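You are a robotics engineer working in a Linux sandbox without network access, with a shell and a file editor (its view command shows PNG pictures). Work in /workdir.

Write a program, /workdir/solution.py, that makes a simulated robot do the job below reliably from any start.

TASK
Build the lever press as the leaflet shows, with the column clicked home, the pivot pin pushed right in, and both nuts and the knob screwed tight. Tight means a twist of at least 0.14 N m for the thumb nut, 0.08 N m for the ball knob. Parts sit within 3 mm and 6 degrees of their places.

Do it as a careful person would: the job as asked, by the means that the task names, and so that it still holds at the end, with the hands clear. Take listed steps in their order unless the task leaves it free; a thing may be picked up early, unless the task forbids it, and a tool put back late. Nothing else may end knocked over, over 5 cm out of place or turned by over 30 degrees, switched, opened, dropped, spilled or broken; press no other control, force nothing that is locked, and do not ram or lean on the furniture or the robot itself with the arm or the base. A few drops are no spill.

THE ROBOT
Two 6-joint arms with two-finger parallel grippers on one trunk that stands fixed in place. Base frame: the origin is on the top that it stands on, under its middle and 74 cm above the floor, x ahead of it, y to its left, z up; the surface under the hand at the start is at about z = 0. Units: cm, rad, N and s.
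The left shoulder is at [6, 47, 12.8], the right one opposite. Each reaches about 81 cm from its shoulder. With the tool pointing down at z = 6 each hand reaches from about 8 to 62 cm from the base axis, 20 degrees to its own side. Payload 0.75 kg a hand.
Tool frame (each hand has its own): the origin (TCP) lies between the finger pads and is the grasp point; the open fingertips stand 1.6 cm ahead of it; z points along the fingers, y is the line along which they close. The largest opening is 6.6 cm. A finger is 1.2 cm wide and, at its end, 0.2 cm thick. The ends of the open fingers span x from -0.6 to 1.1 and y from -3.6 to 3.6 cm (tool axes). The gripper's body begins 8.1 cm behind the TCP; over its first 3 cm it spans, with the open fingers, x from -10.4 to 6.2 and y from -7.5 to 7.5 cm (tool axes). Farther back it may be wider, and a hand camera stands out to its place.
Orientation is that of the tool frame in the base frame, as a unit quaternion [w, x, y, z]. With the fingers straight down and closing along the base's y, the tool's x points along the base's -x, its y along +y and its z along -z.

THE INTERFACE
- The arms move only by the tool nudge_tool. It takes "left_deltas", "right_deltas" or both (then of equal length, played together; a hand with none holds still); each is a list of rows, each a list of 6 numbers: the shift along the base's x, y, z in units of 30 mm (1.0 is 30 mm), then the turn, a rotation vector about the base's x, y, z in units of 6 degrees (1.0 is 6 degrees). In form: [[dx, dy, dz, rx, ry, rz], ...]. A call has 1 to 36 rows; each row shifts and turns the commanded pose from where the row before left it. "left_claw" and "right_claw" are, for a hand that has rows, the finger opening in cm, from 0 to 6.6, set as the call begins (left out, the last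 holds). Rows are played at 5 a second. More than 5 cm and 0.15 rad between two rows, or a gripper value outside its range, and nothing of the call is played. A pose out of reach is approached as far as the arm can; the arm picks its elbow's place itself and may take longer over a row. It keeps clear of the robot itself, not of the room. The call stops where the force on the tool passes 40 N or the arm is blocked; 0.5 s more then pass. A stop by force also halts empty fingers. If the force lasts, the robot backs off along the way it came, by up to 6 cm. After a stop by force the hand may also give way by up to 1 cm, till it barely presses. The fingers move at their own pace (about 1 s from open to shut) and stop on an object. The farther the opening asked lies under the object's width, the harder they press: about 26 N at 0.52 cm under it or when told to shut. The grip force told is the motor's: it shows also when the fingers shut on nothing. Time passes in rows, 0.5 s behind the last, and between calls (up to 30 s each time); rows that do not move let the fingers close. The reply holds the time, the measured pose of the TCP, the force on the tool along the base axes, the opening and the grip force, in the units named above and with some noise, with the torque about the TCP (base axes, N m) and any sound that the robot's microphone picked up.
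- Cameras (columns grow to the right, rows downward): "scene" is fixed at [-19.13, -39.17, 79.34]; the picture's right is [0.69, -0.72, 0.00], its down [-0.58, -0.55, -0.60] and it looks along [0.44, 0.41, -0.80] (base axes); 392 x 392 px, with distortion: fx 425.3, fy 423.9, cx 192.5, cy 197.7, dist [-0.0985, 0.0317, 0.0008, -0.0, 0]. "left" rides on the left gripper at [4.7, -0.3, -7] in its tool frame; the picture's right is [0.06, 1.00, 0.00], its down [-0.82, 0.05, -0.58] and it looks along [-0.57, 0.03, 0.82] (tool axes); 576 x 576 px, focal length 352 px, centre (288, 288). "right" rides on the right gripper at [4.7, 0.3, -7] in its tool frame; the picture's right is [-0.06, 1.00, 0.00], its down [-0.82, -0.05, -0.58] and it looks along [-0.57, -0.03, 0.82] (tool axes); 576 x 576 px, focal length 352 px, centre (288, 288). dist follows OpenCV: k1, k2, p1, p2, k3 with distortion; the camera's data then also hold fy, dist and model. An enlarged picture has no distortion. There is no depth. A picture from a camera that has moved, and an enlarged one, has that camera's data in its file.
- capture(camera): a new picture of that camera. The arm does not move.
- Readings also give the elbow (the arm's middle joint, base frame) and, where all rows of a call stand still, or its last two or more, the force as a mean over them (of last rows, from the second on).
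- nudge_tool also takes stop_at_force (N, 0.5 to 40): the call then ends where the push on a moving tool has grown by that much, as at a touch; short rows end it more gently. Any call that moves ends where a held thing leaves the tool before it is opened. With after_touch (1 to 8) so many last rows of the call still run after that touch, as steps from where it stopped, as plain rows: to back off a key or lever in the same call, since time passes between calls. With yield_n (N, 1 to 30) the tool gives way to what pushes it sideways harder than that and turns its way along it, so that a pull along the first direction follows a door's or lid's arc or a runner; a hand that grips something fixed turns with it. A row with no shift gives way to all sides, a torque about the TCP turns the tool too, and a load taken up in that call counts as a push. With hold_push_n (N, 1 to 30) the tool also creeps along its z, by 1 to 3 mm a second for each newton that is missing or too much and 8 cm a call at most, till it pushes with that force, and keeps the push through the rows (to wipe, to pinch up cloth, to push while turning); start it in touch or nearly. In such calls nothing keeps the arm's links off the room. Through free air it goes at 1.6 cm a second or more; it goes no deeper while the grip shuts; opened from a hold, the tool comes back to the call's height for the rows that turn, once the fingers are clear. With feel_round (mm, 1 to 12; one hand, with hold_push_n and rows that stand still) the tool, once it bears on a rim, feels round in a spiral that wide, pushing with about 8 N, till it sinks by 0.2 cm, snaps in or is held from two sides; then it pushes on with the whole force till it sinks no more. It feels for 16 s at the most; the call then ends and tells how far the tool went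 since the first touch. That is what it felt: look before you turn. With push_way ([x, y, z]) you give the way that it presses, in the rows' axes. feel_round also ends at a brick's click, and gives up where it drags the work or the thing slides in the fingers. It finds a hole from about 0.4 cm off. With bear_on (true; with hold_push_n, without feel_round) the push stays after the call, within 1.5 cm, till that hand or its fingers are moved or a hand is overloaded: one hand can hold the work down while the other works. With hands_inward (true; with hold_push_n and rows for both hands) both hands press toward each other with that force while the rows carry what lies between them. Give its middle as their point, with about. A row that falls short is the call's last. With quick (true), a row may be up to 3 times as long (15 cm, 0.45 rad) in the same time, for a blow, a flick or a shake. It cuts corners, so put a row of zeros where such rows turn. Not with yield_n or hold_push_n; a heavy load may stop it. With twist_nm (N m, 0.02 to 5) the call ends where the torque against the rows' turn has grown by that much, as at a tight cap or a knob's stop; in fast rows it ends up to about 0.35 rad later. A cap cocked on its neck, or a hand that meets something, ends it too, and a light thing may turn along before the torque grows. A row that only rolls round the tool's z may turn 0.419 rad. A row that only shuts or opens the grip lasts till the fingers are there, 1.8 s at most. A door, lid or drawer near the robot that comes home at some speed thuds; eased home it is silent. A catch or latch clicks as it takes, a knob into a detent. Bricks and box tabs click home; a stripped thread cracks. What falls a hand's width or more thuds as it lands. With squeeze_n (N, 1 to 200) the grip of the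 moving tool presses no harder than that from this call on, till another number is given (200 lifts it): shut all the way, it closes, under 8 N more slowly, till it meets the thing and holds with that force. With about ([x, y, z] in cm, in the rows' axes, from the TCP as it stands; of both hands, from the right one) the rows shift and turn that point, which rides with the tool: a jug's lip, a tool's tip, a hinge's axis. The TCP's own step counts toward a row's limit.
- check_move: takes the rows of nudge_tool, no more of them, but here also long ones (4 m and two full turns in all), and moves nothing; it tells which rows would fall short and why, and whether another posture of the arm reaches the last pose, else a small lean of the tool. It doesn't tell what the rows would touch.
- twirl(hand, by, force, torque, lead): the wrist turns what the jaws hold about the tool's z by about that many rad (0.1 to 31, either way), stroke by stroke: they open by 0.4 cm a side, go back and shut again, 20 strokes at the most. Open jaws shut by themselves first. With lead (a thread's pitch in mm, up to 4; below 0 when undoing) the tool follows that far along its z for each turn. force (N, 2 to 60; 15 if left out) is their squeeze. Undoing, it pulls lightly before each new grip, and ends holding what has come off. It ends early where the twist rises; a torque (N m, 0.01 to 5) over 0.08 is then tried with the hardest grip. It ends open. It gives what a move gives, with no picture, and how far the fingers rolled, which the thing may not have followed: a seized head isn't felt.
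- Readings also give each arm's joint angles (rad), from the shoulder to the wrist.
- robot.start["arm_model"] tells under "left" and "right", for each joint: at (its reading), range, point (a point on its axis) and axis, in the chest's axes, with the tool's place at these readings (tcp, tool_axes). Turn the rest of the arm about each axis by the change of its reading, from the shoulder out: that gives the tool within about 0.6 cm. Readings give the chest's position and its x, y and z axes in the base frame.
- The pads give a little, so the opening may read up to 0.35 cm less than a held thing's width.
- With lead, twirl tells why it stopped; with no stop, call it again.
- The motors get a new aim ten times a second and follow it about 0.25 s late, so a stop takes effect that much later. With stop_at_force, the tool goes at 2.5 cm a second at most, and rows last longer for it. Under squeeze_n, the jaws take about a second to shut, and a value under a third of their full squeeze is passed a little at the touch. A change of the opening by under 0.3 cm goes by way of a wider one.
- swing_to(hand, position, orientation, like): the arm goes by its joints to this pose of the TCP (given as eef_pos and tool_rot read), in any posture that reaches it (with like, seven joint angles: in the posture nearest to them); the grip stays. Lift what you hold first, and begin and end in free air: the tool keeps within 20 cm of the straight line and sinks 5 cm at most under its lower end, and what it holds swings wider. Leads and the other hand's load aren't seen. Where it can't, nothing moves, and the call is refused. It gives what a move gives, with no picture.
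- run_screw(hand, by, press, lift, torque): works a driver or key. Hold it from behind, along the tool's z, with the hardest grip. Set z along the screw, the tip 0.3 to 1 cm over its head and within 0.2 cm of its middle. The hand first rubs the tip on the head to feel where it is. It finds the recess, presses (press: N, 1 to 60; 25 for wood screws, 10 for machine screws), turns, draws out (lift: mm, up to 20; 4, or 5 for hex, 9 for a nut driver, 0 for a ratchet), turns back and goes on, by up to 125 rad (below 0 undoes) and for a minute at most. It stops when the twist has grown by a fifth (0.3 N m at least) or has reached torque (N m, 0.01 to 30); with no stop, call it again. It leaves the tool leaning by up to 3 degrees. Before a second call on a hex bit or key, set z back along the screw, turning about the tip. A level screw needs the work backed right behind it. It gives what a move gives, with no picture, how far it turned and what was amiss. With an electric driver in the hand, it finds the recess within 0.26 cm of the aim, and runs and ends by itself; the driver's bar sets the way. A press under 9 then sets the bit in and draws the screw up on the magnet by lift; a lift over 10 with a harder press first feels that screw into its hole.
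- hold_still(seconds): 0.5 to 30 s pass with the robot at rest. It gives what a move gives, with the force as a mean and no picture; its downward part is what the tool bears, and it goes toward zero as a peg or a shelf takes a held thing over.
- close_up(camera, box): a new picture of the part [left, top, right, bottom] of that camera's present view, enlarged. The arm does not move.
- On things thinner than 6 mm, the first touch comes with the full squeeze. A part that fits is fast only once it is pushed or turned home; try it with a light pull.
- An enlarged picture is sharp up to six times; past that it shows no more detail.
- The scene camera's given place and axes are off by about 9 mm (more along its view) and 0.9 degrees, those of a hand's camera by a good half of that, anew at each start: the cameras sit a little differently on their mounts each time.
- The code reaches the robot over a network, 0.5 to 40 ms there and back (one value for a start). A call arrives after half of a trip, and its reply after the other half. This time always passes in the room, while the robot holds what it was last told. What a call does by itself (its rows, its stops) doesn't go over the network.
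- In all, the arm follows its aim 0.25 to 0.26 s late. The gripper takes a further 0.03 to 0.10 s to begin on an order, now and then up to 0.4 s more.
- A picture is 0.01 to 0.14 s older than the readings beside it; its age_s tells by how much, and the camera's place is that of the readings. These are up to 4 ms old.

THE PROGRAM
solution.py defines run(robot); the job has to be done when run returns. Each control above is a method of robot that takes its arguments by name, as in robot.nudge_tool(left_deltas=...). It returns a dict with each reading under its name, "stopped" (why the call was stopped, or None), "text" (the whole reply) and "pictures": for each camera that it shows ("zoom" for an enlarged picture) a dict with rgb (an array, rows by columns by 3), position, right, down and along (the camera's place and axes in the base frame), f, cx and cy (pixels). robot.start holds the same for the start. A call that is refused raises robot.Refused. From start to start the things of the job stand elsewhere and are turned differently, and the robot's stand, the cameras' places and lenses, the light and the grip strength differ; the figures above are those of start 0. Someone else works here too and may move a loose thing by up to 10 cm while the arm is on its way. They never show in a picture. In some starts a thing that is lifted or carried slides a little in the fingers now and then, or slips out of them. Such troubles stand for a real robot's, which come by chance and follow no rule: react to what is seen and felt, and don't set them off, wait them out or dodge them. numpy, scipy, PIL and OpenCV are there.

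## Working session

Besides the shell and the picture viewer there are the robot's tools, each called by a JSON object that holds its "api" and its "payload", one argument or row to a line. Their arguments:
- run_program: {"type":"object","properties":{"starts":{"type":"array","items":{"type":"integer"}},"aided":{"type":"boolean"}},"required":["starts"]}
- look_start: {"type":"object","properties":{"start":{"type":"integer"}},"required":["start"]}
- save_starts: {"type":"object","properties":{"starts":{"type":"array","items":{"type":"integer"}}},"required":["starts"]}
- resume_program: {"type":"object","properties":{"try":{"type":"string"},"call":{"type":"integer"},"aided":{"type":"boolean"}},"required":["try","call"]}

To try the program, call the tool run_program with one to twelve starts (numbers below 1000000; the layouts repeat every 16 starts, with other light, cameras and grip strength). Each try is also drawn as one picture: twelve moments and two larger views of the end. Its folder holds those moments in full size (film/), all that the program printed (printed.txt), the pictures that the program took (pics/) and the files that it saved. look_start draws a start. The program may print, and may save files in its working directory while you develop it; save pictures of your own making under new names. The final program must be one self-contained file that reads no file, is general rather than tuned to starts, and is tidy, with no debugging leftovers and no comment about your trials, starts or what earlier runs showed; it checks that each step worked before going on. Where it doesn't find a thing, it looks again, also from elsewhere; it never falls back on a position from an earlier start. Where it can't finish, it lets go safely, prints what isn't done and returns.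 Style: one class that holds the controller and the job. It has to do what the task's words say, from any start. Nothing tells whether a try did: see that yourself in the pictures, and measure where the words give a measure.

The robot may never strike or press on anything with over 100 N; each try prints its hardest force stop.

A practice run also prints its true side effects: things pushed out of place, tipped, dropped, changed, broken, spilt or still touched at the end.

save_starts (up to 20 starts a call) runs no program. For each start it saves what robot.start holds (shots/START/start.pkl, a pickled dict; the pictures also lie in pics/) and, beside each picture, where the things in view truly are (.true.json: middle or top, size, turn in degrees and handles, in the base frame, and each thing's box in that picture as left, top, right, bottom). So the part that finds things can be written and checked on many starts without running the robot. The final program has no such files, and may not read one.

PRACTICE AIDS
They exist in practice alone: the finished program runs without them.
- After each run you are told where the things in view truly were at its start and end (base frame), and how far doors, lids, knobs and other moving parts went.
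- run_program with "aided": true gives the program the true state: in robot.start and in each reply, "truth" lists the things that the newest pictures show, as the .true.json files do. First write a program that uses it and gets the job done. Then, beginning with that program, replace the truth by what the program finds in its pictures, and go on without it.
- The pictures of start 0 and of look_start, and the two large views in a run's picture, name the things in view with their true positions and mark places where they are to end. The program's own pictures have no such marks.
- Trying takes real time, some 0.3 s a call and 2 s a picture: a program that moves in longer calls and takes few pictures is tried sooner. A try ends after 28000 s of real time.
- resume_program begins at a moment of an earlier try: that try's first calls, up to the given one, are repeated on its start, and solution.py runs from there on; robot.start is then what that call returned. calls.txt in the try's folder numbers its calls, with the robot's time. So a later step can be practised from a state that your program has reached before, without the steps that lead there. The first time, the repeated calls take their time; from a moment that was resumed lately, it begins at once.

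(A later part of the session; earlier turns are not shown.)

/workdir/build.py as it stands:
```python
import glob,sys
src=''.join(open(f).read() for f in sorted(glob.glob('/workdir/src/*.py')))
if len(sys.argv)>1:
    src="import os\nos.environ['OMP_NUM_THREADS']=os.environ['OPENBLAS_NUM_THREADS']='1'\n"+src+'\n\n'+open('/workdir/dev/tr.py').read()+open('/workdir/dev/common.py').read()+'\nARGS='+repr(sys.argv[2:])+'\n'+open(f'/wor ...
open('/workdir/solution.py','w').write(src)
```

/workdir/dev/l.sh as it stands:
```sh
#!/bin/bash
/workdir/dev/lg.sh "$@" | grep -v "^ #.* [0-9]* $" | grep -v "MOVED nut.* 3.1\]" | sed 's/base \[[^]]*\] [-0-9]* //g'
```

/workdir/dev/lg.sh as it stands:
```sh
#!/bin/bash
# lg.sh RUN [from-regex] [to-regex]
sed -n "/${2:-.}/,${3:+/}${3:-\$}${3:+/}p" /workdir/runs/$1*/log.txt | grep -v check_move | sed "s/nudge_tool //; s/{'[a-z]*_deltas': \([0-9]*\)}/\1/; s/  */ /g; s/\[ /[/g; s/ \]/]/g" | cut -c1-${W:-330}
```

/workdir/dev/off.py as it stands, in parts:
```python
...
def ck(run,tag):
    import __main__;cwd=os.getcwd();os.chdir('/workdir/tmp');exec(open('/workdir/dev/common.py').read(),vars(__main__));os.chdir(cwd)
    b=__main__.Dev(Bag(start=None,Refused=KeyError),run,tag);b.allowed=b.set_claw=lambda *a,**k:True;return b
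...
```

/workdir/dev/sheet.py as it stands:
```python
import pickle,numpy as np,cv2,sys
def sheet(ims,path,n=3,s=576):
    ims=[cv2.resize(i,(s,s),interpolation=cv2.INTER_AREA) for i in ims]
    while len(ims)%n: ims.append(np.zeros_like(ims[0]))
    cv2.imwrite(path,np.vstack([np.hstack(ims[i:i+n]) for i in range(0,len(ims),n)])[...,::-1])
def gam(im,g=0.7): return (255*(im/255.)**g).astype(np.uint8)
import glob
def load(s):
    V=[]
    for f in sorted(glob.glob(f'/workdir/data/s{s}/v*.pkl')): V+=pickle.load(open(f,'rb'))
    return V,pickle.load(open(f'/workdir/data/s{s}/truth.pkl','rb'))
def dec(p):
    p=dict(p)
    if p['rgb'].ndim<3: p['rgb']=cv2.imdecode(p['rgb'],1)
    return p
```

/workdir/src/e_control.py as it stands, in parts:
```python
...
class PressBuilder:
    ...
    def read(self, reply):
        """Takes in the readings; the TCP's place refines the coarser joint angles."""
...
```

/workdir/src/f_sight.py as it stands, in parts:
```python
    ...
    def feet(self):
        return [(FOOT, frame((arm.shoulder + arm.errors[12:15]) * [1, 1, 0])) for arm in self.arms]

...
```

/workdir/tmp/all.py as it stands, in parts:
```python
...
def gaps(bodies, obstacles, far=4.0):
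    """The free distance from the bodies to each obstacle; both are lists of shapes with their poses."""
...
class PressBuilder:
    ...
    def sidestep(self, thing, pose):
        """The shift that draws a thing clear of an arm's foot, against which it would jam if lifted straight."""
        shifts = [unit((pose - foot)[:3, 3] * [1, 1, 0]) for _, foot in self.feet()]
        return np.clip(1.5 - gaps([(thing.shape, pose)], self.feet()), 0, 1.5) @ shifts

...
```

```bash
cd /workdir; cat >> build.py <<'E'
import ast,builtins,re
def lint(src,final):
    import symtable
    top=symtable.symtable(src,'s','exec');G={s.get_name() for s in top.get_symbols() if s.is_assigned() or s.is_imported() or s.is_namespace()}|set(dir(builtins))
    def walk(t):
        for s in t.get_symbols():
            if s.is_global() and s.get_name() not in G: print('UNDEFINED',s.get_name(),'in',t.get_name())
        for c in t.get_children(): walk(c)
    walk(top);tree=ast.parse(src)
    D={n.name for n in ast.walk(tree) if isinstance(n,ast.FunctionDef)};S={n.attr for n in ast.walk(tree) if isinstance(n,ast.Attribute) and isinstance(n.ctx,ast.Store)}
    for a in set(re.findall(r'self\.(\w+)',src))-D-S: print('NO ATTR',a)
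    if final:
        for n in (G-set(dir(builtins)))|D:
            if len(re.findall(r'\b'+n+r'\b',src))<2: print('UNUSED',n)
lint(src,len(sys.argv)==1)
E
python3 build.py hk; for s in 16 27 29 30 24 19 21 23; do echo "## $s"; dev/l.sh 057_start$s "CHECKPOINT pre" | grep -E "TRIAL|gap|SETBACK|stopped|hook|left \[|settled|=====|SLI" | sed 's/ z \[.*//' | cut -c1-120; done;  dev/lg.sh 057_start30 "===== head" "CHECKPOINT head" | cut -c1-200 | head -32
```

```text
UNDEFINED AHEAD in shortfall
## 16
 TRIAL 0 [0 0 0]
 ===== lever right 2.2 (0, 8) False False
 settled [0.02 -0.04 2.32] TRUE [-1.08 -0.05 3.7] yaw 1 tilt 19
 left [-0.09 -0.11 0.09] TRUE [-1.22 -0.03 1.5] yaw 0 tilt 20
 hook [-0.25 0.04 0.24] TRUE [-0.42 0.02 1.4] yaw 1 tilt 16
 hook [-0.18 0.05 0.23] TRUE [-0.11 0.1 0.7] yaw 1 tilt 8
 hook [-0.07 0.03 0.37] TRUE [0.03 0.07 0.2] yaw 1 tilt 3
 b.enter=e;L.done=False;L.tried=[];log(' TRIAL',k,err);b.build()
## 27
 TRIAL 0 [0 0 0]
 ===== lever right 1.7 (0, 8) False False
 SLIP lever #329 [-0.72 -0.3 -0.02] tool [25. -18. 24.] at [25.2, -16.7, 24.1] tilt 20 w 1.14
 settled [0.04 -0.01 2.38] TRUE [-1.12 0.07 3.8] yaw 0 tilt 20
 SLID TRUE [-0.93 0.12 2.4] yaw 0 tilt 10
 settled [0.03 -0.02 2.33] TRUE [-1.22 0.05 3.9] yaw 0 tilt 19
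 settled [-0.02 0.04 2.39] TRUE [-1.34 0.12 3.8] yaw 0 tilt 17
 SLID TRUE [-1.24 0.15 2.6] yaw 0 tilt 12
 SETBACK the lever has slid in the fingers
 gap [0.04] TRUE [0.08 0.15 -0.1] yaw 59 tilt 1
 ===== lever right 2.6 (0, 8) False False
 settled [-0.01 0.02 2.36] TRUE [-1.12 0.07 3.9] yaw 0 tilt 19
 left [0.05 0.19 -0.33] TRUE [-0.81 0.05 1.1] yaw 0 tilt 14
 hook [-0.18 -0.01 -0.01] TRUE [-0.3 0.07 1.2] yaw 0 tilt 14
 hook [-0.17 -0.02 0.07] TRUE [-0.08 0.02 0.7] yaw 0 tilt 8
 hook [-0.01 0.01 0.16] TRUE [0.12 0.07 0.1] yaw 0 tilt 2
 b.enter=e;L.done=False;L.tried=[];log(' TRIAL',k,err);b.build()
## 29
 TRIAL 0 [0 0 0]
 ===== lever right 2.6 (0, 0) False False
 settled [-0.02 -0.03 2.33] TRUE [-1.13 0.05 3.9] yaw 0 tilt 18
 settled [0.05 0.01 2.38] TRUE [-1.09 -0.04 3.9] yaw 0 tilt 18
 SLID TRUE [-0.95 0.13 2.9] yaw 0 tilt 12
 settled [0.01 0.03 2.39] TRUE [-1. 0. 3.9] yaw 0 tilt 18
 SETBACK the lever has slid in the fingers
 gap [0.05] TRUE [-0.05 -0. -0.1] yaw -120 tilt 1
 ===== lever right 4.2 (0, -8) False False
 settled [0. 0.01 2.36] TRUE [-1.09 -0.04 3.9] yaw 0 tilt 19
 left [-0.02 0.12 -0.12] TRUE [-1.04 0.09 1.3] yaw 1 tilt 17
 hook [-0.29 0.09 -0.05] TRUE [-0.51 0.13 1.1] yaw 0 tilt 13
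 hook [-0.15 0.09 0.21] TRUE [-0.15 0.08 0.8] yaw 0 tilt 9
 hook [-0.01 0.05 0.44] TRUE [-0.02 0.04 0.4] yaw 0 tilt 5
 b.enter=e;L.done=False;L.tried=[];log(' TRIAL',k,err);b.build()
## 30
 TRIAL 0 [0 0 0]
 ===== lever right 8.2 (0, -16) [0. 0. 1. 8. 16.3 -0.] False
 SLIP lever #663 [-1.4 0.15 0.35] tool [8. 6. 25.] at [7.0, 5.2, 24.3] tilt 1 w 1.18
 ===== lever left 3.1 (0, 0) False False
 settled [-0.02 0.02 2.4] TRUE [-1. 0. 3.8] yaw 0 tilt 19
 left [-0.14 -0.18 -0.16] TRUE [-0.65 -0.09 1.2] yaw 0 tilt 14
 hook [-0.25 0.01 0.06] TRUE [-0.27 0.05 1.1] yaw 0 tilt 13
 hook [-0.27 0.04 0.2] TRUE [-0.05 0.03 0.7] yaw 0 tilt 8
 hook [-0.07 0.03 0.21] TRUE [0.17 0. -0.] yaw 0 tilt 1
 b.enter=e;L.done=False;L.tried=[];log(' TRIAL',k,err);b.build()
## 24
 TRIAL 0 [0 0 0]
 ===== lever right 4.2 (0, 16) False False
 settled [0.03 -0. 2.33] TRUE [-1.28 0.02 3.9] yaw 0 tilt 20
 left [-0.08 -0.02 0.01] TRUE [-1.22 -0.06 1.5] yaw 1 tilt 20
 hook [-0.15 -0.05 0.05] TRUE [-0.44 -0.04 1.3] yaw 1 tilt 14
 hook [-0.18 -0.01 0.28] TRUE [-0.22 0.02 0.9] yaw 1 tilt 10
 hook [-0.01 -0.01 0.27] TRUE [-0. 0.07 0.3] yaw 0 tilt 3
 b.enter=e;L.done=False;L.tried=[];log(' TRIAL',k,err);b.build()
## 19
 TRIAL 0 [0 0 0]
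 ===== lever right 1.9 (0, 8) False False
 settled [-0.03 -0.01 2.25] TRUE [-1.14 0.02 3.7] yaw 0 tilt 19
 SLID TRUE [-0.84 0.12 2.9] yaw 0 tilt 12
 settled [0.02 0.02 2.41] TRUE [-1.28 0.04 3.8] yaw 0 tilt 19
 left [-0.01 0.05 -0.2] TRUE [-1.2 0.1 1.2] yaw 0 tilt 17
 hook [-0.06 0.01 0.23] TRUE [-0.42 0.06 1.4] yaw 0 tilt 16
 hook [-0.07 0.02 0.39] TRUE [-0.2 0.1 1.] yaw 0 tilt 11
 hook [0.09 0.01 0.39] TRUE [-0. 0. 0.4] yaw 0 tilt 5
 b.enter=e;L.done=False;L.tried=[];log(' TRIAL',k,err);b.build()
## 21
 TRIAL 0 [0 0 0]
 ===== lever right 4.3 (0, 16) False False
 SLIP lever #447 [-0.11 0.68 0.29] tool [23. -2. 24.] at [22.0, -1.5, 23.6] tilt 18 w 1.15
 SLID TRUE [-3.27 -2.85 5.2] yaw -1 tilt 18
 settled [0.04 -0.02 2.34] TRUE [-0.79 -0.08 4.1] yaw 0 tilt 20
 left [0.01 -0.02 -0.13] TRUE [-0.78 0.06 1.7] yaw 0 tilt 20
 hook [-0.81 -0.09 0.18] TRUE [-0.58 -0.16 1.7] yaw -1 tilt 19
 hook [-0.73 -0.11 0.15] TRUE [-0.23 -0.11 1.] yaw -1 tilt 11
 hook [-0.56 -0.11 0.31] TRUE [0.06 -0.13 0.4] yaw -1 tilt 5
 b.enter=e;L.done=False;L.tried=[];log(' TRIAL',k,err);b.build()
## 23
 TRIAL 0 [0 0 0]
 ===== lever right 1.7 (0, 8) False False
 SLIP lever #398 [0.25 0.7 0.13] tool [15. -9. 24.] at [15.1, -8.5, 23.7] tilt 20 w 1.16
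 settled [-0.04 -0. 2.44] TRUE [-1.15 0.13 3.9] yaw 0 tilt 19
 settled [-0. 0.02 2.32] TRUE [-1.15 0.13 3.8] yaw 1 tilt 18
 left [0.06 0.03 -0.4] TRUE [-0.94 0.08 1.] yaw 0 tilt 13
 hook [-0.2 0.11 0.03] TRUE [-0.37 0.13 1.2] yaw 1 tilt 14
 hook [-0.21 0.06 0.07] TRUE [-0.09 0.15 0.7] yaw 1 tilt 7
 hook [-0.06 0. 0.1] TRUE [0.13 0.1 -0.] yaw 1 tilt 1
 b.enter=e;L.done=False;L.tried=[];log(' TRIAL',k,err);b.build()
 ===== head left 5.3 (1, 30) [0. 0. 1. 9.63 14.81 -0.] False
 #136 l t=178 2 [15.28 12.53 12.01] F [-1.2 5.7 0.] w 3.68 0 
 #138 l t=182 18 [21.55 39.21 10.06] F [8. -7. -2.8] w 3.68 0 
 fit#139 head 0.76 len 82 [0.04 0.14 0.13] [0.13 -0.53 -0.33]
 #140 l t=184 3 [21.11 39.85 9.33] F [9.2 -9.2 -1.5] w 3.68 0 
 #141 l t=185 5 [20.55 40.72 7.63] F [1. -2.8 6.6] w 3.68 0 
 fit#142 head 0.74 len 55 [0.01 -0.01 0.03] [-0.07 0.03 0.21]
 #143 l t=187 6 [19.85 41.55 5.93] F [0.4 -3.5 6.2] w 3.68 0 
 fit#144 head 0.74 len 36 [0. 0. -0.01] [-0.04 0.12 0.06]
 #145 l t=189 4 [19.81 41.6 5.88] F [2.1 -4.3 9.7] w 2.18 33 
 took [-0.06 0.13 -0.03] 2.18
 #146 l t=190 7 [19.64 41.56 9.26] F [0.5 0.1 4.7] w 2.18 32 stopped in row 7 (left hand): the force on the tool passed its limit at 40 N (the readings are from after the stop)
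 #147 swing_to l t=191 {} [19.63 41.55 9.24] F [-2.4 2. -2.3] w 2.18 33 
 SETBACK the left arm was stopped on its way
 #148 swing_to l t=192 {} [19.63 41.55 9.24] F [-3.1 1.5 -2.7] w 2.18 33 
 #149 l t=193 4 [19.64 41.55 9.25] F [-2.6 1.9 -3.7] w 2.18 33 
 #150 l t=194 2 [19.64 41.55 9.25] F [-1.8 2.9 -2.3] w 2.18 33 
 SLIP head #157 [-1.78 1.12 -1.05] tool [8. 13. 8.] at [6.8, 12.6, 5.0] tilt 13 w 2.18
 #157 l t=201 29 [9.37 13.36 8.28] F [-1.1 -2. 4.2] w 2.18 33 
 fit#158 head held 0.31 len 41 [-0.06 0.01 -0.2] [1.17 -0.2 0.71]
 #159 l t=203 5 [9.91 12.78 7.83] F [-0.5 2.4 21.6] w 2.18 33 
 #160 l t=204 6 [10.28 12.26 7.33] F [1.2 -1.6 -3.1] w 2.18 33 stopped in row 6 (left hand): the force on the tool passed its limit at 40 N (the readings are from after the stop)
 #161 swing_to l t=205 {} [10.28 12.26 7.34] F [-0.3 0.6 3.7] w 2.17 33 
 #162 l t=206 2 [10.28 12.25 7.34] F [0.6 2.1 4.8] w 2.17 33 
 MOVED head #162..163 [7.5 11.7 4.7] -120.0 -> [5.7 12.7 4.4] -120.0 tilt 0 tools [9. 12. 7.] [23. -38. 27.]
 #163 l t=207 4 [10.23 12.24 7.33] F [-0.8 5.1 2.9] w 3.56 0 
 #164 l t=210 9 [8.3 13.58 10.85] F [1.8 -0.8 -10.6] w 3.56 0 
 fit#165 head 0.30 len 50 [0.02 -0.33 -0.3] [-1.4 0.48 -1.13]
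 SETBACK the head is not where it was
 #166 swing_to l t=211 {} [8.21 13.57 10.89] F [1.9 0.2 2.5] w 3.56 0 
 #167 l t=212 2 [8.21 13.57 10.88] F [-0.2 -0.6 2.4] w 3.56 0 
 #168 l t=213 7 [6.82 14.36 13.41] F [2.9 -0.2 -9.7] w 3.56 0 
```

```bash
cd /workdir; for s in 27 29 23 19; do echo "## $s"; dev/l.sh 057_start$s "CHECKPOINT pre" | grep -E "entered|settled|head" | uniq | sed 's/ z \[.*//' | cut -c1-120; done; python3 - <<'E'
import sys,glob;sys.path.insert(0,'/workdir/dev')
exec(open('/workdir/dev/off.py').read())
b=ck('057_start30','survey');t=b.named['head'];print(gaps([(t.shape,t.pose)],b.feet()),t.pose[:3,3],b.sidestep(t,t.pose))
E
```

```text
## 27
 fit#330 head 0.69 len 51 [0.09 0.04 0.1] [0.63 0.17 -0.23]
 fit#333 head 0.75 len 17 [-0. -0.02 -0.1] [-0.36 0.24 0.12]
 settled [0.04 -0.01 2.38] TRUE [-1.12 0.07 3.8] yaw 0 tilt 20
 entered [-0.04 0.08 1.05] TRUE [-0.93 0.12 2.4] yaw 0 tilt 10
 entered [-0.08 -0.11 1.66] TRUE [-0.93 0.12 2.4] yaw 0 tilt 10
 fit#341 head 0.72 len 45 [-0.12 -0.02 0.06] [0.01 0.99 0.63]
 fit#344 head 0.81 len 10 [0.02 -0.04 -0.03] [-0.21 0.08 -0.26]
 settled [0.03 -0.02 2.33] TRUE [-1.22 0.05 3.9] yaw 0 tilt 19
 entered [-0. 0.19 1.51] TRUE [-0.95 0.22 3.] yaw 0 tilt 13
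 entered [0.01 0.24 1.85] TRUE [-0.95 0.22 3.] yaw 0 tilt 13
 fit#354 head 0.73 len 43 [-0.03 -0.03 0.04] [0.02 0.92 -0.06]
 fit#357 head 0.82 len 12 [-0.02 -0.03 -0.04] [-0.14 0.06 -0.22]
 settled [-0.02 0.04 2.39] TRUE [-1.34 0.12 3.8] yaw 0 tilt 17
 entered [-0.05 0.05 1.32] TRUE [-1.24 0.15 2.6] yaw 0 tilt 12
 entered [-0.17 -0.22 1.71] TRUE [-1.24 0.15 2.6] yaw 0 tilt 12
 fit#390 head 0.71 len 66 [-0.19 0.03 0.07] [-0.45 1. -0.52]
 fit#414 head 0.69 len 54 [0.09 0.04 0.08] [0.47 0.55 0.2]
 fit#417 head 0.76 len 13 [-0.05 -0.09 -0.05] [-0.5 0.19 0.01]
 settled [-0.01 0.02 2.36] TRUE [-1.12 0.07 3.9] yaw 0 tilt 19
 entered [-0.01 0.09 1.2] TRUE [-1.02 0.1 2.7] yaw 0 tilt 19
 entered [-0.03 0.08 1.28] TRUE [-1.02 0.1 2.7] yaw 0 tilt 19
 fit#434 head 0.73 len 58 [-0.14 -0. 0.1] [-0.24 1.09 -0.05]
## 29
 fit#383 head 0.73 len 43 [-0.1 -0.01 0.17] [0.16 1.07 0.49]
 fit#386 head 0.83 len 9 [0.01 0.01 -0.05] [0.03 -0.02 -0.15]
 settled [-0.02 -0.03 2.33] TRUE [-1.13 0.05 3.9] yaw 0 tilt 18
 entered [-0.03 0.12 1.42] TRUE [-0.95 0.13 2.9] yaw 1 tilt 13
 entered [-0.08 -0. 1.74] TRUE [-0.95 0.13 2.9] yaw 1 tilt 13
 fit#398 head 0.69 len 39 [-0.11 0.02 0.13] [0.15 1.08 0.18]
 fit#401 head 0.88 len 7 [0.02 -0.01 0.02] [0.03 0.1 -0.23]
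 settled [0.05 0.01 2.38] TRUE [-1.09 -0.04 3.9] yaw 0 tilt 18
 entered [-0.02 0.14 1.37] TRUE [-0.95 0.13 2.9] yaw 0 tilt 12
 entered [-0.16 -0.15 1.82] TRUE [-0.95 0.13 2.9] yaw 0 tilt 12
 fit#411 head 0.77 len 27 [-0.04 -0.02 0.14] [-0.17 1.1 -0.35]
 fit#414 head 0.89 len 6 [0.01 -0.01 -0.02] [0.06 0.11 -0.11]
 settled [0.01 0.03 2.39] TRUE [-1. 0. 3.9] yaw 0 tilt 18
 entered [-0.05 0.16 1.5] TRUE [-0.95 0.13 3.] yaw 1 tilt 14
 entered [-0.13 -0.04 1.76] TRUE [-0.95 0.13 3.] yaw 1 tilt 14
 fit#447 head 0.78 len 65 [-0.03 0.03 0.21] [0.06 0.8 -0.37]
 fit#469 head 0.78 len 37 [-0.17 -0.06 0.17] [-0.19 1.13 0.23]
 fit#472 head 0.89 len 8 [0.03 -0. -0.02] [0.07 0.19 -0.04]
 settled [0. 0.01 2.36] TRUE [-1.09 -0.04 3.9] yaw 0 tilt 19
 entered [-0.04 -0.06 1.14] TRUE [-1.13 0.05 2.7] yaw 0 tilt 19
 entered [-0.02 0.02 1.27] TRUE [-1.13 0.05 2.7] yaw 0 tilt 19
 fit#489 head 0.80 len 65 [0.02 0.08 0.14] [0.02 1. -0.04]
## 23
 fit#399 head 0.75 len 49 [-0.17 -0.03 0.19] [0.37 1.33 1.13]
 fit#402 head 0.78 len 13 [0.01 0.04 -0.08] [0.03 0.23 -0.78]
 settled [-0.04 -0. 2.44] TRUE [-1.15 0.13 3.9] yaw 0 tilt 19
 entered [-0.13 0.12 1.63] TRUE [-1.09 0.21 3.1] yaw 0 tilt 15
 entered [-0.24 0.01 1.84] TRUE [-1.09 0.21 3.1] yaw 0 tilt 15
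 fit#410 head 0.70 len 45 [-0.05 0.02 0.13] [0.24 1.31 -0.09]
 fit#413 head 0.73 len 11 [-0.01 -0.02 -0.03] [-0.07 0.21 -0.55]
 settled [-0. 0.02 2.32] TRUE [-1.15 0.13 3.8] yaw 1 tilt 18
 entered [-0.13 -0.05 1.08] TRUE [-1.15 0.13 2.6] yaw 1 tilt 18
 entered [-0.16 -0.07 1.14] TRUE [-1.15 0.13 2.6] yaw 1 tilt 18
 fit#432 head 0.78 len 60 [-0.04 0.11 0.18] [0.24 1.36 -0.99]
## 19
 fit#399 head 0.79 len 43 [-0.13 0.02 0.13] [-0.07 1.34 0.4]
 fit#402 head 0.76 len 12 [-0.02 0.03 -0.07] [0.37 0.04 0.2]
 settled [-0.03 -0.01 2.25] TRUE [-1.14 0.02 3.7] yaw 0 tilt 19
 entered [0.02 0.19 1.44] TRUE [-0.84 0.12 2.9] yaw 0 tilt 12
 entered [-0. 0.15 1.92] TRUE [-0.84 0.12 2.9] yaw 0 tilt 12
 fit#412 head 0.82 len 35 [-0.07 0.04 0.08] [-0.02 1.17 -0.25]
 fit#415 head 0.82 len 9 [-0.01 -0.03 -0.04] [0. 0.14 -0.08]
 settled [0.02 0.02 2.41] TRUE [-1.28 0.04 3.8] yaw 0 tilt 19
 entered [-0.07 -0.04 1.19] TRUE [-1.42 0.06 2.6] yaw 0 tilt 19
 entered [-0.08 -0.05 1.21] TRUE [-1.42 0.06 2.6] yaw 0 tilt 19
 fit#432 head 0.79 len 59 [-0.06 -0.05 0.16] [0.09 1.18 -0.03]
[2.13 4.  ] [17.4  38.67 -0.  ] [0. 0. 0.]
```

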